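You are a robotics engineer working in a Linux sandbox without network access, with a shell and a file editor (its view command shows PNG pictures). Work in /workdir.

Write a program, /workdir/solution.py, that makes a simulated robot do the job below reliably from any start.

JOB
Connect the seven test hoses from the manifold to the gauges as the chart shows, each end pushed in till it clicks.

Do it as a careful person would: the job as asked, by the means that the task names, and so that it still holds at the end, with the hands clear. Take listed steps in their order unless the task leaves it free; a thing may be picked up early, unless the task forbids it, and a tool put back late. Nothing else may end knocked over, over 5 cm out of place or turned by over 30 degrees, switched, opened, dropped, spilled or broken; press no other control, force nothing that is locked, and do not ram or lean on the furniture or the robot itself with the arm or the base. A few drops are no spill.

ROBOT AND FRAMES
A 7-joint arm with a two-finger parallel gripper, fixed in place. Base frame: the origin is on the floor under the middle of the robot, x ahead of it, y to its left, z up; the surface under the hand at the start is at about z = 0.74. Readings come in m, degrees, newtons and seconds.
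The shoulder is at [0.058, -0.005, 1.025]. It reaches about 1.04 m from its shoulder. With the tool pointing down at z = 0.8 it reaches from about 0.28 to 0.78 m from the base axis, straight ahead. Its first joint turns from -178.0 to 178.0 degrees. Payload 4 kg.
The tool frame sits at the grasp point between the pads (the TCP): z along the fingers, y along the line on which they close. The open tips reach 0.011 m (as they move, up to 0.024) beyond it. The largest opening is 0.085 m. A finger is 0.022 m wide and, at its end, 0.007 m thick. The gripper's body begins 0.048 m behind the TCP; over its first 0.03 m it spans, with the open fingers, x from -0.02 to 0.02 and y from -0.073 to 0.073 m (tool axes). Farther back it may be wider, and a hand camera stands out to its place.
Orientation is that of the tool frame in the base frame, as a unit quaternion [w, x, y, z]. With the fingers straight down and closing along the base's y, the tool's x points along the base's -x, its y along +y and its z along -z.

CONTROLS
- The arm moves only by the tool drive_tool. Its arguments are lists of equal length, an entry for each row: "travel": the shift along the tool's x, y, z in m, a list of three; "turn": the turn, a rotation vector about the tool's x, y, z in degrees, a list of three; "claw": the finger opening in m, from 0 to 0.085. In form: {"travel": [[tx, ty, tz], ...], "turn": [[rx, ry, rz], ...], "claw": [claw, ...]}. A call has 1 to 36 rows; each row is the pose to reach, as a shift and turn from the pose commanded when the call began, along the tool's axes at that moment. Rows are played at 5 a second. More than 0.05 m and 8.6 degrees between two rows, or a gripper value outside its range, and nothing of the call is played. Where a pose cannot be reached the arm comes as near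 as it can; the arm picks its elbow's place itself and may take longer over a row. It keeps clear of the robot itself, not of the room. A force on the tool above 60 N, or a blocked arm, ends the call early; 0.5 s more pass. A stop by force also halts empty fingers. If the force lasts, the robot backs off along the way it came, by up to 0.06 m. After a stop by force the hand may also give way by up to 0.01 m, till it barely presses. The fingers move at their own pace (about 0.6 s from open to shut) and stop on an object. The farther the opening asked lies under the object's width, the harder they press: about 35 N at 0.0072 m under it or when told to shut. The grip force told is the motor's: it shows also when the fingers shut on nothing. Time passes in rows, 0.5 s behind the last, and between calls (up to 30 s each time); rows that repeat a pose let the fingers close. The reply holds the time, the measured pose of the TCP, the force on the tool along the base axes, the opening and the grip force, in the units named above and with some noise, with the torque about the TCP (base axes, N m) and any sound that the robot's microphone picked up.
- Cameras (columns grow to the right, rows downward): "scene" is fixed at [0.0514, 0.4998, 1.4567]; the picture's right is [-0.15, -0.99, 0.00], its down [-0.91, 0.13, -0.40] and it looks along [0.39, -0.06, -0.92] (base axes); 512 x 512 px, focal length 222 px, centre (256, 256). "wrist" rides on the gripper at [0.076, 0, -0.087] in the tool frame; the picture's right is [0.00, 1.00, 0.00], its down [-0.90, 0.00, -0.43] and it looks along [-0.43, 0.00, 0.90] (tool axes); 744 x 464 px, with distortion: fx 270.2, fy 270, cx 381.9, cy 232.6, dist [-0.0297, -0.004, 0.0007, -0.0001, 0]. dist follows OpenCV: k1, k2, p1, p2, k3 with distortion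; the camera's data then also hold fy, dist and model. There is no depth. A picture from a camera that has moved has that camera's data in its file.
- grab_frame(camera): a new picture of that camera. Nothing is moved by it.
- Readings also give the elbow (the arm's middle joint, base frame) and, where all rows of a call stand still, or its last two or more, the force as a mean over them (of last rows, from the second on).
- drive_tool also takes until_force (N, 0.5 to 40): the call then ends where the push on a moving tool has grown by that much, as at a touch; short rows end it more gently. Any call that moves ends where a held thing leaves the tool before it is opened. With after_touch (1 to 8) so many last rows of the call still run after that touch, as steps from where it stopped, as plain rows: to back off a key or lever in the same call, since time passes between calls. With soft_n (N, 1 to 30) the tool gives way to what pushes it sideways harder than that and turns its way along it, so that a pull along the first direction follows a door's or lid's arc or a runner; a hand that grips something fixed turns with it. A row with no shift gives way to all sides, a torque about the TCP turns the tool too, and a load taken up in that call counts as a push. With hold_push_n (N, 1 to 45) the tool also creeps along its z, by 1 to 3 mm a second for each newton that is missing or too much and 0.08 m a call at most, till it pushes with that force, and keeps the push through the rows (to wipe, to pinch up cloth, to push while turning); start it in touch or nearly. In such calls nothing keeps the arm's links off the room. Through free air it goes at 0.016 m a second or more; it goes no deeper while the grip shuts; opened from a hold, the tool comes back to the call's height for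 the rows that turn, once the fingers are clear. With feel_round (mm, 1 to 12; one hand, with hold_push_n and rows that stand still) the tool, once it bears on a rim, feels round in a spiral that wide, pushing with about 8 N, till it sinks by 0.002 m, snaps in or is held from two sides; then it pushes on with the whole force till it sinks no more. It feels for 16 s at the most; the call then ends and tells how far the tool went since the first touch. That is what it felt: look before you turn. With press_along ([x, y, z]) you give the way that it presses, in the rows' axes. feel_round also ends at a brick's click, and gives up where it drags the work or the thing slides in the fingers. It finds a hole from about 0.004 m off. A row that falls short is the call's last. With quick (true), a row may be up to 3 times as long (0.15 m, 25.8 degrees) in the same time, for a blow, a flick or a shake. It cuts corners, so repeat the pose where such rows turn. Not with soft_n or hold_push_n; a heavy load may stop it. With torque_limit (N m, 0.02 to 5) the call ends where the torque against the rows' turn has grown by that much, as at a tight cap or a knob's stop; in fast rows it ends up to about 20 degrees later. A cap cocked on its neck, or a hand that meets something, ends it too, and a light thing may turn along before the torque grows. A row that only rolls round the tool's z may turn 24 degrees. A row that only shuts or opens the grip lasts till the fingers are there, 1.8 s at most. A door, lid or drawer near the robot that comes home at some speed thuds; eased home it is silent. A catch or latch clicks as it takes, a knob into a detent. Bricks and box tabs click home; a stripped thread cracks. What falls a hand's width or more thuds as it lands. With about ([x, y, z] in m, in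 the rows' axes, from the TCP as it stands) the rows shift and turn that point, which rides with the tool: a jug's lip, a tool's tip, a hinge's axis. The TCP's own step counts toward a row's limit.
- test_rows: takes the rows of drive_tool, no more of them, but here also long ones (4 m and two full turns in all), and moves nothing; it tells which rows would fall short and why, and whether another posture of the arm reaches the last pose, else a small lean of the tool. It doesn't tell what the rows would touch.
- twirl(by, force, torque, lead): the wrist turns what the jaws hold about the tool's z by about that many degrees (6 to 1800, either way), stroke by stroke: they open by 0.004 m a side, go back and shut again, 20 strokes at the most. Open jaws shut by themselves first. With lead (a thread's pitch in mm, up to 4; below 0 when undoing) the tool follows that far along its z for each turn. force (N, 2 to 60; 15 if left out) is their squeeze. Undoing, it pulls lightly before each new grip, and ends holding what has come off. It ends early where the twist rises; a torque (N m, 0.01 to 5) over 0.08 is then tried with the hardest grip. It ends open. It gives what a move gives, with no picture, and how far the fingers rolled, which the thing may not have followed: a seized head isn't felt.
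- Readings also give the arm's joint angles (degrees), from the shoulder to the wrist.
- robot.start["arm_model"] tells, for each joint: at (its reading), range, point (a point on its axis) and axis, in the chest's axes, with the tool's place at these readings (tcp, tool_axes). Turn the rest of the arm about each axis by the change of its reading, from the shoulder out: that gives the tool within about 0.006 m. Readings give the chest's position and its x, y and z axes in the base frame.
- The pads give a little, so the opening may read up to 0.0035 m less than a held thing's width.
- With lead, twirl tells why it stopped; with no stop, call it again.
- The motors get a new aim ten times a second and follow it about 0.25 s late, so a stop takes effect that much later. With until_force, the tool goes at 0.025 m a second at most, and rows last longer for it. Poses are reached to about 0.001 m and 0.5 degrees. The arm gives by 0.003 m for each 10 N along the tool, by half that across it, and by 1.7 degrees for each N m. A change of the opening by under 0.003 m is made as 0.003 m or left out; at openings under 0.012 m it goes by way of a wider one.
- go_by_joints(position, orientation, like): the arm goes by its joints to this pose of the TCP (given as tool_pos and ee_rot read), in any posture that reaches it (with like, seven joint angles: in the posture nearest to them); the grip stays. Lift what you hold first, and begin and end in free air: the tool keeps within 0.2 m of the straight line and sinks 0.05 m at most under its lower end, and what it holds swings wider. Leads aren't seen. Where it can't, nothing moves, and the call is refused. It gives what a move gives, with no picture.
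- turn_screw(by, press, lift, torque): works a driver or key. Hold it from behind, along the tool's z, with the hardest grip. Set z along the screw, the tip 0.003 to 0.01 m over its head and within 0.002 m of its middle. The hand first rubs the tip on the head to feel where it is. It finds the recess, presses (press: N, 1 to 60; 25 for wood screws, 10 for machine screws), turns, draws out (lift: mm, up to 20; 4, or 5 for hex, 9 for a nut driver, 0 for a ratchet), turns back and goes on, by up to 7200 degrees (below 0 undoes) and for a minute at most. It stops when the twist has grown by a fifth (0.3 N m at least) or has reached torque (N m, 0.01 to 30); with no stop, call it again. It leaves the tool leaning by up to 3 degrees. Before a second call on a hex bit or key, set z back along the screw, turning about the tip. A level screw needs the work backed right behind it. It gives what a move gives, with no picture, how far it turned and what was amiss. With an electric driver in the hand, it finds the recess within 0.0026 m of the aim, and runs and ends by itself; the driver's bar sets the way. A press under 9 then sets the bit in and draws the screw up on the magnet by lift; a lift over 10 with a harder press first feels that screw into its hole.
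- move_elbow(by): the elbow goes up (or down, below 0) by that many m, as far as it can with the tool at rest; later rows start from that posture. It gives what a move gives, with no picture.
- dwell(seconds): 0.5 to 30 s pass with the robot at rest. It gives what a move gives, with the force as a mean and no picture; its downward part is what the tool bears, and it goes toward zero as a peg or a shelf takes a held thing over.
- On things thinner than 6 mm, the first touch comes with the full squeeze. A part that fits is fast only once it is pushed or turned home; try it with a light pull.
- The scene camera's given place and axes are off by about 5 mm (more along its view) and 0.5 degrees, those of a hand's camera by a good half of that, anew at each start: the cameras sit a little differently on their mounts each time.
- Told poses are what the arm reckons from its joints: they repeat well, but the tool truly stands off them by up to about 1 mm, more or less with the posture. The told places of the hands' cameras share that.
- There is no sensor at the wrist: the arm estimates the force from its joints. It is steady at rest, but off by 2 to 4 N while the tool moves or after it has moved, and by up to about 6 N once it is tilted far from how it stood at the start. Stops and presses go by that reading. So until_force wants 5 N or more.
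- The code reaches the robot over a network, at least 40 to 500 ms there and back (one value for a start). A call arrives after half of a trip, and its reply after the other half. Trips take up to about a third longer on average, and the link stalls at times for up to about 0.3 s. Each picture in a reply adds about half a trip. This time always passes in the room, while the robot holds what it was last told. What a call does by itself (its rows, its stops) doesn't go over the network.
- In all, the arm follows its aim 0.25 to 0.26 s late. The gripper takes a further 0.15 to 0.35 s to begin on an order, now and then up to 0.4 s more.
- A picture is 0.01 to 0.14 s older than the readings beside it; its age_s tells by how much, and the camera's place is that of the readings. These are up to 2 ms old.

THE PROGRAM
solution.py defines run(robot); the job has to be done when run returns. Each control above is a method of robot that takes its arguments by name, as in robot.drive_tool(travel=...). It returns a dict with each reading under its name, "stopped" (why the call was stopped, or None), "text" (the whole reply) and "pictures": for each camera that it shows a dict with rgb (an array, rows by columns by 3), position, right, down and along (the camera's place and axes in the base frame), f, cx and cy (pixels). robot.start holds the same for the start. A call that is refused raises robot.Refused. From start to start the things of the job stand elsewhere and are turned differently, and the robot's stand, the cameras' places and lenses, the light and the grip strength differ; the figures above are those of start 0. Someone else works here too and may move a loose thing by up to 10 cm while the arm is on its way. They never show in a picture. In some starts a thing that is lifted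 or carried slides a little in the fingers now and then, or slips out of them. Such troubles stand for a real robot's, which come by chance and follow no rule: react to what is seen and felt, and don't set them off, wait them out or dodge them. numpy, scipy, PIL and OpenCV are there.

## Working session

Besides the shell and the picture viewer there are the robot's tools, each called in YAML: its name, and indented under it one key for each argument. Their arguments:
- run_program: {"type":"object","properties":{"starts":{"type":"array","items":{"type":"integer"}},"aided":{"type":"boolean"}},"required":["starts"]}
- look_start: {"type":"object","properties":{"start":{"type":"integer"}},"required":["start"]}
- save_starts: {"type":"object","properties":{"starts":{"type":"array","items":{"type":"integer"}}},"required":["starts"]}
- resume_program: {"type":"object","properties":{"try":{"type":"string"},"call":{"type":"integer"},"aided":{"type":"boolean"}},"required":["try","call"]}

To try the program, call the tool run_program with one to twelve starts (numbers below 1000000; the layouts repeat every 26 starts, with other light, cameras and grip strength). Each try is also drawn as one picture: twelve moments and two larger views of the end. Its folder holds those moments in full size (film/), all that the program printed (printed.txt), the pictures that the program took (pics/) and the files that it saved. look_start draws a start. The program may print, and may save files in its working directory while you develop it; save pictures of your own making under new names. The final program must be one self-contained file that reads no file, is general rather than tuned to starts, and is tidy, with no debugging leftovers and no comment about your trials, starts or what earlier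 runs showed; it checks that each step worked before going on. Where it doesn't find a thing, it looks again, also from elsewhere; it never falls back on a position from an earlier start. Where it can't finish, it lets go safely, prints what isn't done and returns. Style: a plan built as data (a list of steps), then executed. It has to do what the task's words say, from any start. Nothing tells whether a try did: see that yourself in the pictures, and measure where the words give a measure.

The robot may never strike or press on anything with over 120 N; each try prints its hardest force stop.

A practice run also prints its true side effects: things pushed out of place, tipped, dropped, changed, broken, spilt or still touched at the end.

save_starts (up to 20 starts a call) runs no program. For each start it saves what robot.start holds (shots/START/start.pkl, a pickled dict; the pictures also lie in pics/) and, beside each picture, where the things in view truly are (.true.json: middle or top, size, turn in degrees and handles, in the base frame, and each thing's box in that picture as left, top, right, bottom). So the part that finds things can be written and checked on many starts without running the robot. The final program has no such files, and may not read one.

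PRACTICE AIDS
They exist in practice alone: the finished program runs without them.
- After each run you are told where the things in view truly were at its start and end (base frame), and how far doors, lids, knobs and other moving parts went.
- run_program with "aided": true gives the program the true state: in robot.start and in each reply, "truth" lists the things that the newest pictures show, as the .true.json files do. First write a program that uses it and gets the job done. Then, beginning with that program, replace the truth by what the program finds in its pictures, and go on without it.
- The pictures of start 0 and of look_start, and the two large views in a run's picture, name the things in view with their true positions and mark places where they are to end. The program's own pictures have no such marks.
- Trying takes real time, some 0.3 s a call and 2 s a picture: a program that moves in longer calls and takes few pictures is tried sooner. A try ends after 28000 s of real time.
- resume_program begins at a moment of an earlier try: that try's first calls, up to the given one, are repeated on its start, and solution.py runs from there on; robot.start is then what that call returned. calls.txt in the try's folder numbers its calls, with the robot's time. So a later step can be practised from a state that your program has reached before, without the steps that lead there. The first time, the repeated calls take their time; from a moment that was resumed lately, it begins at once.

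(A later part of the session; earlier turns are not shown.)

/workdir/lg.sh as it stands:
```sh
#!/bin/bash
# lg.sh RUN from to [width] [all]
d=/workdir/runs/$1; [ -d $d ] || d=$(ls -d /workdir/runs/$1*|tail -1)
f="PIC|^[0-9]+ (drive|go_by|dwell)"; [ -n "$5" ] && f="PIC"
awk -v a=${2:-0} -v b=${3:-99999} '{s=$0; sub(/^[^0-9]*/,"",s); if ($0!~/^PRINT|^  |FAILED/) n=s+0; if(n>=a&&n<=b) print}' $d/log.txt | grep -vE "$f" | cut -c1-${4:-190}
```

```bash
cd /workdir; sn(){ grep -n "SNAG" runs/036_start$1/log.txt | awk '{print $2}' | tr '\n' ' '; echo; }; for s in 44 49 28 37 43; do sn $s; done; ./lg.sh 036_start44 50 72 150 all | grep -v "^>" | head -36
```

```text
53 55 57 59 61 63 65 67 69 71 73 75 77 79 81 83 595 597 599 601 603 605 607 609 611 613 615 617 619 621 623 625 860 863 
132 136 138 140 143 145 147 149 151 153 155 756 758 760 762 764 766 768 
585 587 589 591 593 595 597 599 601 603 605 607 609 626 626 629 629 631 636 638 640 642 644 646 648 650 
649 651 653 655 657 659 661 663 665 667 669 671 673 675 677 
199 201 203 205 207 209 211 213 215 217 219 221 223 225 227 229 244 689 689 692 824 826 828 833 838 843 845 847 852 
50 drive 149.8 7 q [43, 72, 55, 67, -20, 56, -81] (413.9 -56.8 28.3) F [0.4, 0.1, 1.1] o 0.0172 39.0 stopped in row 7: the force on the tool changed b
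51 drive 151.0 2 q [43, 72, 55, 67, -20, 56, -81] (413.9 -56.8 28.3) F [0.19, 0.22, 0.75] o 0.0235 0.0   
52 drive 152.8 5 q [42, 72, 55, 67, -20, 59, -80] (408.3 -69.1 27.8) F [-0.7, -0.3, -0.4] o 0.0235 0.1 stopped in row 2: the force on the tool changed
53 drive 153.6 1 q [43, 72, 55, 67, -20, 56, -81] (415.4 -56.0 28.0) F [0.7, -0.3, 0.6] o 0.0235 0.1   
< 53 SNAG on the way to (414.7 -56.0 90.0)
54 drive 155.2 5 q [42, 71, 55, 67, -20, 56, -80] (415.2 -61.9 27.2) F [-1.1, 0.6, 3.4] o 0.0235 0.0 stopped in row 1: the force on the tool changed b
55 drive 155.9 1 q [43, 73, 55, 67, -20, 56, -82] (414.5 -54.4 26.9) F [0.5, -1.5, 2.4] o 0.0235 0.0   
< 55 SNAG on the way to (415.5 -93.2 50.8)
56 drive 157.6 5 q [43, 72, 55, 67, -19, 58, -81] (410.0 -61.2 27.2) F [-1.5, -1.1, 0.1] o 0.0235 0.2 stopped in row 1: the force on the tool changed 
57 drive 158.3 1 q [43, 72, 55, 67, -20, 56, -81] (415.2 -57.1 28.5) F [-1.0, -0.6, -0.2] o 0.0235 0.0   
< 57 SNAG on the way to (414.7 -56.0 90.0)
58 drive 159.9 5 q [43, 72, 55, 66, -19, 58, -81] (410.9 -60.8 27.5) F [-2.9, 0.2, 2.8] o 0.0235 0.0 stopped in row 1: the force on the tool changed b
59 drive 160.7 1 q [43, 72, 55, 68, -19, 55, -81] (415.4 -56.2 26.9) F [-1.8, 0.0, 3.0] o 0.0239 0.0   
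< 59 SNAG on the way to (381.5 -78.6 43.2)
60 drive 162.3 5 q [43, 71, 54, 68, -19, 56, -81] (412.7 -62.1 27.2) F [-1.2, -0.2, 2.1] o 0.0235 0.1 stopped in row 1: the force on the tool changed 
61 drive 163.1 1 q [43, 72, 55, 67, -19, 56, -82] (414.9 -55.2 28.3) F [-1.2, 0.1, 1.2] o 0.0235 0.0   
< 61 SNAG on the way to (414.7 -56.0 90.0)
62 drive 164.6 6 q [42, 72, 54, 64, -18, 59, -81] (414.1 -55.9 27.9) F [-0.7, -0.7, 1.2] o 0.0235 0.2 stopped in row 1: the force on the tool changed 
63 drive 165.3 1 q [43, 72, 54, 67, -19, 56, -82] (413.9 -56.0 27.8) F [0.0, 1.2, 0.1] o 0.0235 0.1   
< 63 SNAG on the way to (460.9 -38.1 63.5)
64 drive 167.2 5 q [42, 71, 54, 67, -19, 59, -81] (408.9 -69.6 27.8) F [0.5, 0.5, 0.0] o 0.0235 0.1 stopped in row 2: the force on the tool changed by
65 drive 168.0 1 q [43, 72, 54, 67, -19, 55, -82] (413.9 -55.5 27.5) F [-1.5, 0.5, -2.6] o 0.0235 0.1   
< 65 SNAG on the way to (414.7 -56.0 90.0)
66 drive 169.4 5 q [43, 72, 54, 67, -18, 57, -82] (412.0 -57.5 27.3) F [-1.0, 0.9, 3.4] o 0.0235 0.5 stopped in row 1: the force on the tool changed b
67 drive 170.2 1 q [43, 72, 54, 68, -19, 55, -82] (415.3 -57.3 27.0) F [-1.0, -0.5, 0.5] o 0.0235 0.0   
< 67 SNAG on the way to (380.1 -36.5 32.2)
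68 drive 171.8 5 q [42, 71, 53, 67, -18, 57, -81] (412.3 -64.4 27.7) F [-0.5, 0.8, 0.7] o 0.0235 0.1 stopped in row 1: the force on the tool changed b
69 drive 172.6 1 q [43, 72, 54, 67, -18, 56, -82] (414.5 -56.3 28.3) F [0.7, -1.0, -0.4] o 0.0235 0.1   
< 69 SNAG on the way to (414.7 -56.0 90.0)
70 drive 174.2 8 q [43, 73, 55, 66, -18, 58, -84] (408.6 -59.3 27.3) F [-1.0, 1.1, 0.7] o 0.0235 0.1 stopped in row 1: the force on the tool changed b
71 drive 174.9 1 q [43, 71, 54, 67, -18, 56, -82] (414.9 -56.2 28.1) F [-0.4, 0.0, -0.1] o 0.0235 0.0   
< 71 SNAG on the way to (335.5 -88.9 38.0)
72 drive 176.8 5 q [42, 71, 53, 67, -18, 58, -82] (408.6 -69.3 27.8) F [-0.6, -0.4, -0.6] o 0.0235 0.1 stopped in row 2: the force on the tool changed
```

```bash
cd /workdir; for s in 31 41 28 38 37 43 45; do grep -E "^![0-9]+ .*stopped" runs/036_start$s/log.txt | sed "s/^/$s /" | cut -c1-260; done
```

```text
31 !580 drive 1624.5 16 q [75, 53, -50, 86, 64, 100, -111] (-202.0 -36.6 165.0) F [-0.8, 1.0, -0.5] o 0.0 29.5 stopped in row 12: the held thing left the tool; the commanded pose is now the measured one ['heard: thud'] 
41 !43 drive 133.2 17 q [-29, 72, 4, 36, -19, 103, 140] (218.9 -57.6 61.2) F [0.5, -0.3, -0.3] o 0.0 24.0 stopped in row 7: the held thing left the tool; the commanded pose is now the measured one  
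41 !426 drive 1091.2 16 q [28, 65, -3, 31, 28, 96, -115] (-185.9 52.1 155.2) F [-1.3, 1.2, 0.6] o 0.0 24.5 stopped in row 11: the held thing left the tool; the commanded pose is now the measured one ['heard: thud'] 
28 !611 drive 1706.1 6 q [-35, 63, -58, 124, 33, 37, 74] (-87.1 -129.1 28.3) F [-3.1, 1.2, 2.9] o 0.0237 0.1 stopped in row 5: the force on the tool passed its limit at 63 N (the readings are from after the stop); the commanded pose is now the measured one  
38 !828 drive 1369.7 16 q [66, 39, -1, 72, 1, 67, 66] (-211.7 -60.1 179.3) F [2.3, 0.9, 2.8] o 0.0 31.8 stopped in row 15: the held thing left the tool; the commanded pose is now the measured one ['heard: thud'] 
38 !1236 drive 2381.4 2 q [75, 67, 1, 44, -2, 68, -122] (-335.6 12.7 24.1) F [-0.26, 1.57, 1.39] o 0.0036 38.4 stopped in row 1: the held thing left the tool; the commanded pose is now the measured one  
37 !208 drive 562.9 16 q [26, 66, 0, 36, -6, 83, 122] (223.5 62.0 82.3) F [-0.7, -1.5, 0.5] o 0.0 31.2 stopped in row 7: the held thing left the tool; the commanded pose is now the measured one  
37 !220 drive 605.1 16 q [30, 58, 5, 46, -12, 71, 112] (205.5 94.6 119.0) F [0.1, -2.8, 0.0] o 0.0 31.4 stopped in row 9: the held thing left the tool; the commanded pose is now the measured one  
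37 !339 drive 940.1 20 q [28, 57, 7, 46, -15, 65, 92] (250.1 119.9 141.1) F [2.0, -1.3, -1.8] o 0.0 31.5 stopped in row 13: the held thing left the tool; the commanded pose is now the measured one  
37 !679 drive 1788.9 9 q [60, 75, 51, 81, 7, 10, -75] (384.6 78.1 24.2) F [0.4, -1.6, 0.2] o 0.0237 0.0 stopped in row 5: the force on the tool passed its limit at 68 N (the readings are from after the stop); the commanded pose is now the measured one  
43 !830 drive 2101.4 11 q [-30, 70, 57, 107, -18, 13, -63] (294.3 29.0 25.7) F [0.6, 1.0, 2.3] o 0.0235 0.1 stopped in row 4: the force on the tool passed its limit at 72 N (the readings are from after the stop); the commanded pose is now the measured one  
43 !835 drive 2107.4 9 q [-27, 67, 56, 110, -20, 15, -64] (283.3 -7.0 25.5) F [3.0, 1.0, 3.4] o 0.0296 0.5 stopped in row 5: the force on the tool passed its limit at 78 N (the readings are from after the stop); the commanded pose is now the measured one  
43 !840 drive 2124.6 9 q [-22, 69, 59, 110, -20, 24, -66] (274.2 -42.3 27.0) F [1.3, 0.9, 3.3] o 0.0293 0.0 stopped in row 4: the force on the tool passed its limit at 78 N (the readings are from after the stop); the commanded pose is now the measured one  
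43 !849 drive 2145.8 9 q [-18, 72, 60, 107, -17, 36, -68] (270.5 -84.2 29.0) F [2.4, 0.8, 4.0] o 0.0293 0.1 stopped in row 5: the force on the tool passed its limit at 79 N (the readings are from after the stop); the commanded pose is now the measured one  
43 !854 drive 2162.7 7 q [-18, 69, 58, 106, -15, 44, -65] (262.0 -121.0 31.1) F [2.1, 1.6, 2.5] o 0.0293 0.1 stopped in row 5: the force on the tool passed its limit at 71 N (the readings are from after the stop); the commanded pose is now the measured one  
```

```bash
cd /workdir; for s in 31 41 28 38 37 43 45; do grep -B1 -E "carry SETBACK the hand was stopped" runs/036_start$s/log.txt | grep -v "^--" | grep -v SETBACK | sed "s/^/$s /" | cut -c1-260; done
```

```text
(no output)
```

```bash
cd /workdir; ./lg.sh 036_start38 30 70 200 all | cut -c1-200 | head -60; cat dev/t_pp.py
```

```text
30 go_by 71.9 0 q [29, 45, 0, 64, 5, 59, 13] (194.9 49.5 171.5) F [0.6, 1.6, -0.1] o 0.0308 0.1   
32 go_by 74.1 0 q [16, 59, 0, 35, -15, 76, 32] (275.0 94.5 171.0) F [-1.3, 1.2, 0.6] o 0.0308 0.1   
< 33 survey 48.7s 
     blue r2.98 (-128.0 74.1 9.4) az12 el2 s0.76 | (-122.0 49.2 6.5) az19 el-0 s0.80
     yellow r3.06 (116.0 77.7 6.9) az-154 el-3 s0.77 | (135.1 42.2 6.1) az-151 el0 s0.81
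     green r3.01 (-214.5 154.8 6.8) az15 el-3 s0.80 | (-220.7 124.6 8.0) az-20 el7 s0.81
     orange r3.08 (-231.4 20.4 7.0) az11 el-3 s0.82 | (-244.6 64.4 7.8) az14 el0 s0.70
     red r3.14 (209.2 -14.1 6.7) az173 el2 s0.78 | (213.4 25.7 6.2) az174 el1 s0.76
     white r2.79 (199.8 -136.2 7.7) az166 el-2 s0.68 | (209.4 -97.2 7.7) az166 el-2 s0.68
     black r2.16 (245.9 78.8 5.9) az-147 el1 s0.57 | (225.1 113.7 6.8) az-149 el-3 s0.53
< 33 connections 0.0s {'red': ['blue'], 'blue': ['orange'], 'white': ['yellow'], 'black': ['yellow']} yellow black white orange red green blue
===== 33 t=74 find the plugs that came out
< 33 find_pulled_plugs 0.0s {}
===== 33 t=74 clear the way for the yellow hose
===== 33 t=74 plug in one end of the yellow hose
34 go_by 104.6 0 q [19, 42, -3, 81, -8, 37, 139] (224.1 30.2 128.8) F [1.9, 1.4, -1.2] o 0.0308 0.0   
36 go_by 108.5 0 q [30, 59, 0, 43, 8, 65, 81] (219.9 122.0 126.6) F [-0.5, 0.9, -1.6] o 0.0308 0.0   
< 37 locate 4.6s yellow 2 pics r2.82 (135.7 42.8 8.1) az-151 el0 s0.77 | (115.4 76.7 7.6) az-152 el-3 s0.79 T(135.8 41.5 7.0) tilt 90 T(115.2 76.1 7.0) tilt 90
< 37 plug_grasp 0.1s cost 2.6 (115.4 76.7 7.5) az-152 el0 s0.79 tilt -10 roll 0 depth 0.0 claw 23 flip 1
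< 37 hose_grasp 2.0s cost 0.6 (202.6 104.8 13.1) az-167 el-8 s0.00 tilt 0 roll 0 depth 6.0 claw 45 flip 1 along 0.27
38 go_by 117.7 0 q [38, 55, -2, 60, 11, 59, 117] (106.9 72.3 86.8) F [3.1, 1.4, -0.9] o 0.0308 0.0   
40 drive 119.1 2 q [38, 57, -2, 62, 12, 55, 117] (107.7 71.7 51.7) F [2.0, 2.4, 1.0] o 0.0224 0.0   
41 drive 121.0 7 q [38, 59, -2, 63, 12, 52, 117] (107.6 71.4 27.1) F [0.8, 3.5, 3.3] o 0.0228 0.0   
42 drive 122.4 2 q [38, 58, -2, 63, 12, 52, 117] (107.3 72.7 30.4) F [0.59, 2.96, 4.79] o 0.0152 39.2   
< 42 pick 0.4s o 0.0152 curl -1.0 [-6.3  0.7 21. ] pitch 100.0 yaw 0.3 0.76 T(135.8 41.5 7.0) tilt 90 tool[ -5.4 -41.3  24.5] T(115.2 77.5 8.0) tilt 90 tool[-5.2  0.2 23.7]
< 42 holds_well 0.0s False
< 42 resting_place 1.3s (300.0 -60.0 7.5) az0 el0 s1.00
> 42 carry (116 78 168) (158 28 -30)h (158 28 35)h (250 28 35)h (240 -80 35)h (65 -60 25)h (65 -60 -20)h (206 -60 157)
43 drive 127.6 16 q [40, 48, 3, 53, 3, 70, 90] (106.7 75.6 188.4) F [2.1, 1.6, -2.0] o 0.0152 38.4   
44 drive 131.4 16 q [47, 43, 13, 38, 3, 84, 51] (88.9 88.8 345.0) F [2.3, 0.7, -0.4] o 0.0152 38.6   
45 drive 135.1 16 q [45, 32, 16, 46, -5, 73, 35] (113.0 94.6 429.8) F [1.7, 0.1, -1.5] o 0.0152 38.9   
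46 drive 138.9 16 q [20, 30, 12, 49, -26, 73, 28] (262.9 44.2 441.0) F [-1.0, 2.7, -1.4] o 0.0152 38.7   
47 drive 143.2 19 q [33, 22, 31, 62, -12, 73, -20] (311.5 -74.9 432.6) F [0.0, 1.8, -0.6] o 0.0148 39.5   
48 drive 147.0 16 q [43, 21, 28, 64, -16, 81, -42] (153.1 -56.2 406.4) F [0.6, -0.9, 0.1] o 0.0148 38.5   
49 drive 150.0 12 q [36, 28, 25, 64, -23, 84, -39] (156.4 -52.2 351.4) F [0.7, 0.6, -0.2] o 0.0148 38.7   
50 drive 153.8 16 q [31, 44, 28, 68, -28, 78, -46] (216.2 -60.1 175.8) F [2.3, 2.0, -0.3] o 0.0148 38.6   
51 drive 157.3 15 q [21, 59, 26, 61, -31, 72, -37] (310.4 -59.0 56.8) F [0.4, 4.0, 2.0] o 0.0148 39.2   
52 drive 159.6 7 q [21, 60, 25, 62, -32, 69, -37] (309.6 -58.8 31.3) F [-0.1, 0.7, 0.8] o 0.0148 38.8 stopped in row 7: the force on the tool changed by as much as was asked; the commanded pose now li
53 drive 160.8 2 q [21, 60, 25, 62, -32, 69, -37] (309.5 -58.9 31.2) F [-0.09, 0.74, 0.22] o 0.0239 0.7   
54 drive 163.8 4 q [21, 56, 26, 60, -30, 75, -38] (310.2 -60.0 90.2) F [1.5, 2.4, -0.4] o 0.0239 0.8   
!55 go_by 167.1 0 q [41, 25, 0, 107, 19, 40, -15] (95.9 -123.4 153.9) F [1.8, 2.1, -0.8] o 0.0236 0.0  ['heard: thud, thud, thud'] 
57 go_by 171.1 0 q [7, 36, 0, 86, -15, 56, 44] (267.3 -121.7 153.2) F [0.4, 2.4, -1.1] o 0.0236 0.2   
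59 go_by 174.9 0 q [47, 18, 1, 96, 17, 60, -6] (69.0 -126.2 259.3) F [1.2, 1.9, -1.5] o 0.0236 0.0   
61 go_by 179.1 0 q [0, 11, 1, 109, -22, 47, 59] (247.7 -222.2 242.0) F [0.4, 2.0, -0.1] o 0.0236 0.0   
63 go_by 183.2 0 q [19, 48, 0, 39, -5, 95, 25] (242.0 -16.3 264.4) F [0.7, 0.0, 1.5] o 0.0236 0.1   
65 go_by 186.9 0 q [69, 61, 0, 31, 6, 76, -26] (-270.5 111.5 169.3) F [0.5, 2.2, 1.3] o 0.0236 0.0   
67 go_by 189.1 0 q [60, 46, 0, 59, 0, 66, -12] (-179.1 39.3 174.2) F [1.9, 4.2, 0.0] o 0.0236 0.1   
69 go_by 190.8 0 q [75, 44, 0, 64, 1, 61, -24] (-317.4 -22.3 172.0) F [3.4, 1.7, 0.1] o 0.0236 0.0   
exec(open('/workdir/dev/common.py').read())
n,a,z,col=sys.argv[1:5]; R=Run(n); b=un_bench(R.of('state')[-1]['state']['bench'])
for m in R.of('move'):
    if int(a)<=m['call']<=int(z):
        T=[(b.local(np.array(p))*1000,t) for nm,p,t in m['truth'] if nm==col+' hose plug' and np.linalg.norm(p-m['pose'][0])<0.07]
        print(m['call'],(b.local(m['pose'][0])*1000).round(1),(np.array(m['F'])@b.axes).round(0),m['o'],*['%s t%s'%(p.round(1),t) for p,t in T])
```

```bash
cd /workdir; wc -l src/*; cat src/a_base.py src/b_arm.py
```

```text
   131 src/a_base.py
   214 src/b_arm.py
    86 src/c_picture.py
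   116 src/d_bench.py
   262 src/e1_hose.py
    52 src/e2_grasp.py
   138 src/f_room.py
   128 src/g_motion.py
   186 src/h_finder.py
   370 src/i_hands.py
   280 src/j_plugger.py
   150 src/k_job.py
  2113 total
"""Connect the seven test hoses from the manifold to the gauges as the chart shows.

The bench frame has its origin on the table under the manifold's middle port,
x along the ports from A to G, y toward the gauges and z up.
"""
from collections import namedtuple
from contextlib import suppress
from functools import partial
from itertools import product

import cv2
import numpy as np
from scipy import ndimage, optimize, spatial
from scipy.spatial.transform import Rotation

TABLE = 0.74
PORT_HEIGHT = 0.042
PORT_PITCH = 0.045
GAUGE_ROW = 0.13
TABLE_EDGE = -0.165
HOSE_LENGTH = 0.336
SWING_ROWS = 5  # a hanging hose swings to and fro once in so many rows
MAST = np.array([-0.053, 0.177, 1.52])
HUES = {"red": 3, "orange": 28, "yellow": 71, "green": 142, "blue": 245}

# The chart: for each hose, its manifold port and its gauge.
CHART = {"red": ("A", "RELIEF"), "blue": ("B", "HIGH"), "yellow": ("C", "TOOL"), "green": ("D", "LOW"),
         "white": ("E", "INLET"), "orange": ("F", "PILOT"), "black": ("G", "RETURN")}
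PORTS = [*"ABCDEFG", "HIGH", "LOW", "RELIEF", "PILOT", "TOOL", "RETURN", "INLET"]
ENDS = {colour: [PORTS.index(name) for name in names] for colour, names in CHART.items()}

UP = np.array([0.0, 0.0, 1.0])
Pose = namedtuple("Pose", "p R")
Plug = namedtuple("Plug", "centre way score")
Hose = namedtuple("Hose", "points seen plugs")


class Setback(Exception):
    """A step did not work out and may be tried again."""


class Shortfall(Setback):
    """The arm could not follow its rows."""


# ---------------------------------------------------------------- geometry

def unit(v):
    v = np.asarray(v, float)
    return v / np.maximum(np.linalg.norm(v, axis=-1, keepdims=True), 1e-12)


def dot(a, b):
    return (a * b).sum(-1)


def heading(angle):
    """Level unit vectors for angles in radians."""
    return np.stack([np.cos(angle), np.sin(angle), np.zeros_like(angle)], -1)


def at_height(points, height):
    """Points moved up or down to a height over the table."""
    return points * [1, 1, 0] + (TABLE + height) * UP


def turn(axis, degrees):
    return Rotation.from_rotvec(np.radians(degrees) * unit(axis)).as_matrix()


def frame(z, x):
    """Axes (as columns) with the given z, and x as near as can be to the given one."""
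    z = unit(z)
    x = unit(x - z * dot(x, z)[..., None])
    return np.stack([x, np.cross(z, x), np.broadcast_to(z, x.shape)], -1)


def shifted(pose, by):
    return Pose(pose.p + by, pose.R)


def between(a, b, step=0.04, degrees=8.0):
    """Poses from a (left out) to b, no farther apart than the given step and turn."""
    w = Rotation.from_matrix(a.R.T @ b.R).as_rotvec()
    n = int(np.ceil(max(np.linalg.norm(b.p - a.p) / step, np.degrees(np.linalg.norm(w)) / degrees, 0.5)))
    return [Pose(a.p + (b.p - a.p) * k / n, a.R @ Rotation.from_rotvec(w * k / n).as_matrix())
            for k in range(1, n + 1)]


def through(start, poses, step=0.04, degrees=8.0):
    rows = []
    for pose in poses:
        rows += between(rows[-1] if rows else start, pose, step, degrees)
    return rows


def pick_out(poses, k):
    return Pose(poses.p[k], poses.R[k])


def stacked(poses):
    return Pose(np.array([pose.p for pose in poses]), np.array([pose.R for pose in poses]))


def combinations(*choices):
    """Every combination of the choices, as one flat array for each."""
    return [values.ravel() for values in np.meshgrid(*choices)]


def over(value, limit):
    return np.maximum(value - limit, 0)


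def curve(start, out, end, back):
    """Points on a smooth curve that leaves start by out and arrives at end against back."""
    t = np.linspace(0, 1, 60)[:, None]
    return (1 - t) ** 3 * start + 3 * t * (1 - t) * ((1 - t) * (start + out) + t * (end + back)) + t ** 3 * end


def read_pose(reply):
    w, x, y, z = reply["ee_rot"]
    return Pose(np.array(reply["tool_pos"], float), Rotation.from_quat([x, y, z, w]).as_matrix())


def lattice(centre, ex, ey, half_x, half_y, step):
    """A grid of points in a plane, as rows along ey and columns along ex."""
    nx, ny = round(half_x / step), round(half_y / step)
    ys, xs = np.mgrid[-ny:ny + 1, -nx:nx + 1] * step
    return centre + xs[..., None] * ex + ys[..., None] * ey


# ---------------------------------------------------------------- the arm

class Kinematics:
    """The arm's joints, for many postures at once."""

    def __init__(self, start):
        model = start["arm_model"]
        axes, origin = np.array(start["chest axes"]).T, np.array(start["chest position"])
        self.zero = np.radians(model["at"])
        self.limit = np.radians(model["range"])
        self.points = np.array(model["point"]) @ axes.T + origin
        self.axes = unit(np.array(model["axis"]) @ axes.T)
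        self.tool = Pose(axes @ model["tcp"] + origin, axes @ np.array(model["tool_axes"]).T)

    def forward(self, q):
        R, t = np.broadcast_to(np.eye(3), (len(q), 3, 3)), np.zeros((len(q), 3))
        points, axes = [], []
        for i, (point, axis) in enumerate(zip(self.points, self.axes)):
            points.append(R @ point + t)
            axes.append(R @ axis)
            R = R @ Rotation.from_rotvec((q[:, i, None] - self.zero[i]) * axis).as_matrix()
            t = points[-1] - R @ point
        return R @ self.tool.p + t, R @ self.tool.R, np.stack(points, 1), np.stack(axes, 1)

    def mast_gap(self, q):
        """How far the arm's links stay from the mast on the pedestal and from its head."""
        tcp, _, points, _ = self.forward(q)
        corners = [points[:, 1], points[:, 3], points[:, 5], tcp]
        links = np.concatenate([np.linspace(a, b, 12) for a, b in zip(corners, corners[1:])])
        pole = np.linalg.norm((links - MAST)[..., :2], axis=-1) - 0.09
        return np.minimum(pole, np.linalg.norm(links - MAST - [0.04, 0, 0], axis=-1) - 0.125).min(0)

    def solve(self, p, R, margin=4.0):
        """Elbow-up postures for tool poses, and whether they reach them within the limits.

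        Toward the mast, the elbow swivels so that the arm reaches around it.
        """
        wrist = p - 0.31 * R[:, :, 2] - self.points[0]
        q = np.tile([0.0, 0.6, 0.0, 1.4, 0.0, 1.0, 0.0], (len(p), 1))
        bearing = np.arctan2(wrist[:, 1], wrist[:, 0])
        swivel = -np.clip(2 * (bearing - np.radians(80)), 0, np.radians(85))
        q[:, 0], q[:, 2] = bearing + swivel / 2, swivel
        axes = self.forward(q)[3]
        tool_z, forearm = R[:, :, 2], -axes[:, 4]
        hinge = unit(np.cross(forearm, tool_z))
        q[:, 4] = np.arctan2(dot(np.cross(axes[:, 5], hinge), axes[:, 4]), dot(axes[:, 5], hinge))
        q[:, 5] = np.arccos(np.clip(dot(forearm, tool_z), -1, 1))
        _, now, _, axes = self.forward(q)
        q[:, 6] = np.arctan2(dot(np.cross(now[:, :, 0], R[:, :, 0]), axes[:, 6]), dot(now[:, :, 0], R[:, :, 0]))
        low, high = (self.limit + np.radians([margin, -margin])).T
        low[3] = np.radians(12 + margin)
        for k in range(24):
            q = np.clip(q, low, high)
            tcp, now, points, axes = self.forward(q)
            error = np.hstack([p - tcp, 0.3 * Rotation.from_matrix(R @ now.transpose(0, 2, 1)).as_rotvec()])
            if k == 23:
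                break
            J = np.concatenate([np.cross(axes, tcp[:, None] - points), 0.3 * axes], 2)
            drift = np.zeros_like(q)
            drift[:, 2] = 0.3 * (swivel - q[:, 2]) * (k < 14)
            for _ in range(2):
                rest = error - np.einsum("nj,njk->nk", drift, J)
                gram = J.transpose(0, 2, 1) @ J + 2e-4 * np.eye(6)
                step = drift + (J @ np.linalg.solve(gram, rest[..., None]))[..., 0]
                free = ~(((q <= low) & (step < 0)) | ((q >= high) & (step > 0)))
                J, drift = J * free[..., None], drift * free
            q = q + step * np.minimum(1, 0.4 / np.maximum(abs(step).max(1, keepdims=True), 1e-9))
        return q, (np.linalg.norm(error, axis=1) < 0.002) & (abs(q[:, 2] - swivel) < np.radians(50)) & (self.mast_gap(q) > 0)


class Arm:
    """Moves the tool through poses given in the base frame and takes pictures."""

    def __init__(self, robot):
        self.robot = robot
        self.joints = Kinematics(robot.start)
        self.reply = robot.start
        self.aim = read_pose(robot.start)
        self.claw = 0.085
        self.clicks = self.pops = 0
        self.mount = np.zeros(6)
        self.balance = np.ones(3, np.float32)
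        self.eyes = []
        self._note_eye(Picture(robot.start["pictures"]["wrist"]))

    @property
    def pose(self):
        return read_pose(self.reply)

    @property
    def posture(self):
        return np.radians(self.reply["joint angles"])

    @property
    def force(self):
        return np.array(self.reply.get("mean force", self.reply["wrist_force"]))

    @property
    def opening(self):
        return self.reply["opening"]

    def _listen(self, reply):
        sounds = " ".join(line for line in reply["text"].splitlines() if line.startswith("heard"))
        self.clicks += "snap" in sounds or "click" in sounds
        self.pops += sounds.count("pop")
        if "pop" in sounds:
            self.aim = self.pose
            raise Setback("a plug was pulled out of its port")

    def _note(self, reply):
        self.reply = reply
        self._listen(reply)

    def _note_eye(self, picture):
        """Keep the hand camera's told pose in the tool frame, as a median over the pictures."""
        tool = self.pose
        self.eyes.append(np.c_[tool.R.T @ picture.told.R, tool.R.T @ (picture.told.p - tool.p)])
        eye = np.median(self.eyes, 0)
        self.eye = Pose(eye[:, 3], Rotation.from_matrix(eye[:, :3]).as_matrix())

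    def _drive(self, rows, force=None):
        """Play rows, perhaps only till the hand meets a force. Tells whether it did."""
        start, guard = self.aim, {"until_force": force} if force else {}
        self._note(self.robot.drive_tool(
            travel=[(start.R.T @ (row.p - start.p)).tolist() for row in rows],
            turn=[Rotation.from_matrix(start.R.T @ row.R).as_rotvec(degrees=True).tolist() for row in rows],
            claw=[self.claw] * len(rows), **guard))
        stopped, short = self.reply["stopped"] or "", "out of reach" in self.reply["text"]
        self.aim = self.pose if stopped or short else rows[-1]
        if short:
            raise Shortfall("the hand fell short")
        if stopped and "as was asked" not in stopped:
            raise Setback("the hand was stopped")
        return bool(stopped)

    def move(self, *poses, claw=None, step=0.03, degrees=7.0, rest=0):
        """Go straight through the poses."""
        if claw is not None:
            self.claw = float(claw)
        rows = through(self.aim, poses or [self.aim], step, degrees)
        rows += rows[-1:] * rest
        for first in range(0, len(rows), 20):
            self._drive(rows[first:first + 20])

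    def feel(self, shift, force, step):
        """Go straight by a shift, or till the hand meets something. Tells whether it did."""
        start = self.aim
        met = self._drive(between(start, shifted(start, shift), max(step, np.linalg.norm(shift) / 30)), force)
        if met:
            self.aim = shifted(start, unit(shift) * dot(self.pose.p - start.p, unit(shift)))
        return met

    def _joint_way(self, pose, posture, shares):
        """Poses at shares of the way on which the joints turn evenly to the posture of a pose."""
        shares = np.r_[0, shares, 1][:, None]
        p, R = self.joints.forward(self.posture + shares * (posture - self.posture))[:2]
        blend = np.hstack([1 - shares, shares])
        errors = Rotation.from_matrix([self.aim.R @ R[0].T, pose.R @ R[-1].T]).as_rotvec()
        p, R = p + blend @ [self.aim.p - p[0], pose.p - p[-1]], Rotation.from_rotvec(blend @ errors).as_matrix() @ R
        return [Pose(*row) for row in zip(p, R)][1:-1]

    def glide(self, pose, posture, force=None):
        """Go to a pose as the joints would, so gently that a hanging hose is not set swinging.

        With a force, the hand turns back where it is held back by about that much. Tells whether it did.
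        """
        steps = len(through(self.aim, self._joint_way(pose, posture, [0.25, 0.5, 0.75, 1]), 0.035, 6.5))
        if steps > 22:
            return (self.glide(*self._joint_way(pose, posture, [0.5]), (self.posture + posture) / 2, force)
                    or self.glide(pose, posture, force))
        start, speeds = self.aim, np.convolve(np.ones(steps), np.convolve(*np.ones((2, 1 if force else SWING_ROWS))))
        rows = through(start, self._joint_way(pose, posture, np.cumsum(speeds) / speeds.sum()), 0.048, 8.3)
        try:
            held_back = self._drive(rows, force) or bool(force and np.linalg.norm(self.force) > 0.75 * force)
        except Shortfall:
            self.swing(pose, posture)
            return False
        if held_back:
            reached = np.argmin([np.linalg.norm(row.p - self.aim.p) + 0.1 * np.linalg.norm(row.R - self.aim.R) for row in rows])
            self.move(*rows[:reached][::-1], start, step=0.048, degrees=8.3)
        return held_back

    def swing(self, pose, posture):
        """Go to a pose in free air by the joints."""
        x, y, z, w = Rotation.from_matrix(pose.R).as_quat()
        try:
            self._note(self.robot.go_by_joints(position=pose.p.tolist(), orientation=[w, x, y, z],
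                                               like=np.degrees(posture).tolist()))
        except self.robot.Refused:
            if min(pose.p[2], self.aim.p[2]) < TABLE + 0.14:
                raise Setback("the arm found no way to a pose") from None
            self.move(pose)
        self.aim = pose
        if self.reply["stopped"] or np.linalg.norm(self.pose.p - pose.p) > 0.005:
            self.aim = self.pose
            raise Setback("the arm was stopped on its way")

    def wait(self, seconds):
        self._note(self.robot.dwell(seconds=seconds))

    def look(self, camera="wrist"):
        reply = self.robot.grab_frame(camera=camera)
        self._listen(reply)
        picture = Picture(reply["pictures"][camera])
        if camera == "wrist":
            self._note_eye(picture)
            axes = picture.told.R @ self.eye.R.T
            picture.tool = Pose(picture.told.p - axes @ self.eye.p, axes)
            picture.rgb *= self.balance
            picture.remount(self.mount)
            picture.hide_fingers(self.opening)
        return picture
```

```bash
cd /workdir; cat src/f_room.py src/g_motion.py
```

```text
# ---------------------------------------------------------------- clearance

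FINGER = [(x, y, z, 0) for x in (-11, 0, 11) for y in (0, 7) for z in (24, 14)] + [
    (x * side, y, z, radius) for side in (-1, 1)
    for x, y, z, radius in ((4, 7, 2, 8), (4, 7, -13, 8), (6, 20, -28, 12), (6, 8, -40, 13), (6, 34, -55, 14))]
BODY = [(0, -25, -70, 22), (0, 0, -70, 22), (0, 25, -70, 22), (85, -10, -95, 22), (85, 10, -95, 22),
        (55, 0, -100, 18), (55, -25, -150, 27), (55, 25, -150, 27), (-42, 0, -98, 25)] + [
    (0, 0, z, 46) for z in range(-115, -340, -40)]
JAW = np.array([(0, 0, 0.003), (0, 0, -0.015), (0, 0, -0.033)])


def hand_balls(opening):
    """Centres (tool frame) and radii of balls that make up the hand."""
    fingers = [(x, side * (y + 500 * opening), z, radius) for x, y, z, radius in FINGER for side in (-1, 1)]
    balls = np.array(fingers + BODY) / 1000
    return balls[:, :3], balls[:, 3]


def outside(*beyond):
    """Signed distance from a box, given how far points lie beyond it along each axis."""
    beyond = np.stack(np.broadcast_arrays(*beyond))
    return np.linalg.norm(np.maximum(beyond, 0), axis=0) + np.minimum(beyond.max(0), 0)


def hose_gap(points, hoses):
    """Distance from hoses and their loose plugs."""
    gap = np.full(points.shape[:-1], 0.1)
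    plugs = [plug.centre + along * plug.way for hose in hoses for plug in hose.plugs
             for along in (-0.017, -0.007, 0.002, 0.009, 0.018)]
    for cloud, radius in (([point for hose in hoses for point in hose.points], 0.0025), (plugs, 0.008)):
        if cloud:
            gap = np.minimum(gap, spatial.cKDTree(cloud).query(points, distance_upper_bound=0.11)[0] - radius)
    return gap


def without(hose, handle):
    """A hose less the plug or stretch that is to be taken."""
    along = (hose.points - handle.centre) @ handle.way
    beside = np.linalg.norm(hose.points - handle.centre - along[:, None] * handle.way, axis=1)
    return Hose(hose.points[(abs(along) > 0.045) | (beside > 0.004 + 0.25 * abs(along))], None,
                [plug for plug in hose.plugs if np.linalg.norm(plug.centre - handle.centre) > 0.008])


def guessed(points):
    """A hose that is believed to run through points, but has not been seen there."""
    return Hose(points, np.zeros(len(points)), [])


def arch(ferrule, other):
    return guessed(curve(ferrule, 0.17 * UP, other, 0.17 * UP))


def trailing(ferrule, end):
    return guessed(curve(ferrule, 0.09 * UP, end, 0.3 * (ferrule - end)))


def outline(hose):
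    """The points of a hose and its plugs, and how well each showed."""
    plugs = [plug.centre + along * plug.way for plug in hose.plugs for along in np.arange(-0.018, 0.025, 0.006)]
    return np.vstack([hose.points, *plugs]), np.r_[hose.seen, np.full(len(plugs), 0.5)]


def crossings(upper, lower):
    """How many more times one hose passes over another than under it."""
    (a, a_seen), (b, b_seen) = outline(upper), outline(lower)
    apart = np.linalg.norm((a[:, None] - b)[..., :2], axis=-1)
    places, count = ndimage.label(apart < 0.0075, np.ones((3, 3)))
    total = 0
    for i, j in ndimage.minimum_position(apart, places, range(1, count + 1)):
        if apart[i, j] < 0.0043:
            here, there = slice(max(i - 1, 0), i + 2), slice(max(j - 1, 0), j + 2)
            total += np.sign(125 * (a[here, 2].mean() - b[there, 2].mean()) + a_seen[here].min() - b_seen[there].min())
    return total


class Room:
    """What is known to be on the bench, and how far the hand stays from it."""

    def __init__(self, bench):
        self.bench = bench
        self.hoses = {}
        self.seated = {}
        self.bends = {}
        self.misses = []

    def anchors(self, colour):
        return [port for port, owner in self.seated.items() if owner == colour]

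    def unseat(self, port):
        """Note that a port has lost its plug, which is to be looked for there."""
        colour = self.seated.pop(port, None)
        for anchor in self.anchors(colour):
            self.hoses[colour] = trailing(self.ferrule(anchor), self.bench.ports[port])

    def seated_plug(self, port):
        return Plug(self.bench.ports[port] + 0.013 * UP, -UP, 1.0)

    def ferrule(self, port):
        return self.bench.ports[port] + 0.038 * UP

    def others(self, colour):
        return [hose for name, hose in self.hoses.items() if name != colour]

    def hindering(self, colour):
        """The loose hoses that lie on this one, or where it is to go."""
        route = np.linspace(*self.bench.ports[ENDS[colour]], 20)
        own = self.hoses.get(colour)
        return [name for name, hose in self.hoses.items() if name != colour and not self.anchors(name)
                and (own and hose.plugs and crossings(hose, own) > 0
                     or np.linalg.norm((outline(hose)[0][:, None] - route)[..., :2], axis=-1).min() < 0.035)]

    def solid_gap(self, points):
        """Distance from the table, the fixtures, the seated plugs and the space left to the chart."""
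        x, y, z = np.moveaxis(self.bench.local(points), -1, 0)
        ends = abs(x) - 0.162
        gaps = [z, outside(ends, abs(y + 0.002) - 0.027, z - PORT_HEIGHT),
                outside(ends, abs(y - 0.1775) - 0.0775, z - PORT_HEIGHT),
                np.maximum(outside(ends, abs(y - 0.2085) - 0.0465, z - 0.105),
                           0.81 * (z - PORT_HEIGHT) - 0.59 * (y - 0.162) - 0.012),
                outside(ends - 0.023, np.minimum(abs(y + 0.002), abs(y - 0.178)) - 0.012, z - 0.01),
                outside(abs(x) - 0.42, 0.89 * (0.27 + 0.5 * over(z, 0.08) - y), z - 0.36)]
        for u, v, _ in self.bench.local(self.bench.ports[list(self.seated)]):
            away = np.hypot(x - u, y - v)
            gaps += [outside(away - 0.0087, z - 0.064), outside(away - 0.0045, z - 0.08)]
        return np.min(gaps, 0)

    def gaps(self, poses, opening, hoses):
        """For tool poses, the hand's least distance from solids, and that of its fingers and its body from hoses.

        The jaw between the fingers counts with them, since a hose can be trapped there.
        """
        centres, radii = hand_balls(opening)
        points, jaw = (poses.p[:, None] + local @ poses.R.transpose(0, 2, 1) for local in (centres, JAW))
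        soft, tips = hose_gap(points, hoses) - radii, centres[:, 2] > 0
        fingers = np.minimum(soft[:, tips].min(1), hose_gap(jaw, hoses).min(1) - 0.007)
        return (self.solid_gap(points) - radii).min(1), fingers, soft[:, ~tips].min(1)


# ---------------------------------------------------------------- moving about the bench

SNAG = 11  # a pull (N) that tells of a hose being caught, well short of drawing a plug out


def tilted(facing, tilt, roll=0.0):
    """Tool axes with x toward facing, the fingers tipped that way by tilt and sideways by roll (radians)."""
    tilt, roll = np.asarray(tilt)[..., None], np.asarray(roll)[..., None]
    down = np.sin(roll) * np.cross(UP, facing) - np.cos(roll) * UP
    return frame(np.sin(tilt) * facing + np.cos(tilt) * down, facing)


class Mover:
    """Chooses poses and ways for the hand that the arm can reach and that are clear of the room."""

    def __init__(self, arm):
        self.arm, self.room = arm, None
        self.random = np.random.default_rng(0)
        arm.move(claw=READY)
        self.sight = arm.look()

    def postures(self, poses):
        """Postures for tool poses, with a cost that is infinite out of reach and high near a limit."""
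        q, reached = self.arm.joints.solve(poses.p, poses.R)
        _, _, swivel, elbow, twist, wrist, roll = abs(np.degrees(q)).T
        strain = (over(30, wrist) + over(wrist, 103) + over(30, elbow) + over(elbow, 130) + over(roll, 160)
                  + over(swivel, 15) / 5 + over(twist, 130)) / 15
        return q, np.where(reached, strain, np.inf)

    def inward(self, place):
        return unit((self.arm.joints.points[0] - place) * [1, 1, 0])

    def travel(self, goal, carried=None):
        """Go to a pose by the joints, by way of raised poses where the direct way is not clear."""
        arm, hoses = self.arm, self.room.others(carried)
        ends = [shifted(pose, rise * UP + over(rise, 0.1) * self.inward(pose.p) * (self.reach(pose) > 0.62))
                for pose in (arm.pose, goal) for rise in ((0.0, 0.04, 0.08, 0.13) if carried else (0.0, 0.06, 0.13, 0.22))]
        q, strain = self.postures(stacked(ends))
        q[0], strain[0] = arm.posture, 0
        routes = [list(dict.fromkeys([0, out, 4 + back, 4])) for out in range(4) for back in range(4)]
        best = (-np.inf, None)
        for route in sorted(routes, key=lambda stops: (len(stops), sum(k % 4 for k in stops))):
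            if np.isfinite(strain[route]).all():
                path = np.vstack([np.linspace(q[a], q[b], 25) for a, b in zip(route, route[1:])])
                solid, *soft = self.room.gaps(Pose(*arm.joints.forward(path)[:2]), arm.opening, hoses)
                soft = np.min(soft, 0)
                margin = min(solid.min() - min(0.03, 0.8 * solid[0], 0.8 * solid[-1]),
                             0.1 * (soft.min() - min(0.025, soft[0] - 0.003, soft[-1] - 0.003)), 0)
                best = max(best, (margin, route), key=lambda option: option[0])
                if margin == 0:
                    break
        if best[0] < -0.005:
            raise Setback("there is no clear way to a pose")
        for k in best[1][1:]:
            arm.swing(ends[k], q[k])

    def open_pose(self, shift, spread, chance, count=80):
        """A pose about a shift away, with its posture, to which the way is clear of solids."""
        arm, random, size = self.arm, self.random, np.linspace(0, 1, count)[:, None]
        stray = spread * size * (random.normal(0, 1, (count, 3)) + self.inward(arm.aim.p) * (not chance))
        veer = 0.35 * size * random.normal(0, 1, (count, 3))
        way = [Pose(arm.aim.p + share * (shift + stray), Rotation.from_rotvec(share * veer).as_matrix() @ arm.aim.R)
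               for share in np.linspace(0, 1, 7)]
        solid = np.array([self.room.gaps(poses, arm.opening, [])[0] for poses in way])
        q, strain = self.postures(way[-1])
        cost = (strain + size[:, 0] + chance * random.random(count) + 50 * over(self.reach(way[-1]), 0.71)
                + 2000 * over(min(solid[0, 0], 0.004), solid.min(0)) + 0.3 * abs(q - arm.posture).max(1))
        if not np.isfinite(cost.min()):
            raise Setback("there is no way for the hand to get clear")
        return pick_out(way[-1], cost.argmin()), q[cost.argmin()]

    def rise(self, height):
        """Take the empty hand up to a height over the table. Where a hose has caught on it, it feels for another way."""
        arm = self.arm
        for _ in range(8):
            lift = TABLE + height - arm.aim.p[2]
            if lift < 0.01 or not arm.glide(*self.open_pose(lift * UP, 0.2 * lift, 0), SNAG):
                return
            arm.glide(*self.open_pose(-0.04 * unit(arm.aim.R[:, 2] * [1, 1, 0]), 0.05, 20), SNAG)
        raise Setback("the hand is caught in a hose")

    def step_aside(self, degrees):
        """Take the hand to where it started, and from there round the robot by an angle."""
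        start, about = read_pose(self.arm.robot.start), turn(UP, degrees)
        pose = Pose(about @ start.p, about @ start.R)
        self.arm.swing(pose, self.postures(stacked([pose]))[0][0])

    def reach(self, poses):
        """How far the wrist is from the shoulder."""
        return np.linalg.norm(poses.p - 0.31 * poses.R[..., 2] - self.arm.joints.points[1], axis=-1)

    def view(self, spot, region, facing=None, tilt=0.175, leeway=0.03, count=500):
        """Take a picture of a region's points with the hand camera as near as can be to a spot."""
        arm, random = self.arm, self.random
        facing = arm.pose.R[:, 0] if facing is None else facing
        veer = random.normal(0, 1, count) * random.choice([0.1, 0.5, 1.5], count)
        axes = tilted(heading(np.arctan2(facing[1], facing[0]) + veer), tilt + random.uniform(-0.525, 0.525, count),
                      random.normal(0, 0.25, count))
        inward = self.inward(spot)
        beyond = over(np.linalg.norm(spot - arm.joints.points[0]), 0.72)
        stray = random.normal(0, leeway, (count, 3)) + random.exponential(leeway, (count, 1)) * (inward + UP / 2)
        stray = 2 * random.random((count, 1)) ** 2 * stray + random.uniform(0, 1.5 * beyond, (count, 1)) * inward
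        poses = Pose(spot + stray - axes @ arm.eye.p, axes)
        local = (region - poses.p[:, None]) @ axes
        uv = self.sight.project(self.sight.tool.p + local @ self.sight.tool.R.T)
        hidden = 1 - np.mean([self.sight.shows(uv + [0, down]) for down in (-20, 0, 20)], (0, 2))
        solid, *soft = self.room.gaps(poses, READY, self.room.others(None))
        cost = (8 * hidden + np.linalg.norm(stray, axis=1) / leeway / 2 + abs(veer) + 2 * (1 + axes[:, 2, 2])
                + np.linalg.norm(uv.mean(1) - self.sight.centre + [0, 90], axis=1) / 300)
        cost[(solid < 0.025) | (np.min(soft, 0) < 0.025) | (self.reach(poses) > 0.72)] = np.inf
        order = np.argsort(cost)[:200]
        q, strain = self.postures(pick_out(poses, order))
        cost = cost[order] + strain + 0.3 * abs(q - arm.posture).max(1)
        for k in np.argsort(cost)[:4]:
            if np.isfinite(cost[k]):
                try:
                    self.travel(pick_out(poses, order[k]))
                    return arm.look()
                except Setback:
                    continue
        return None

    def views(self, spots, region, facing=None):
        """Pictures from those of the spots that can be reached."""
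        pictures = [self.view(spot, region, facing) for spot in spots]
        return [picture for picture in pictures if picture]
```

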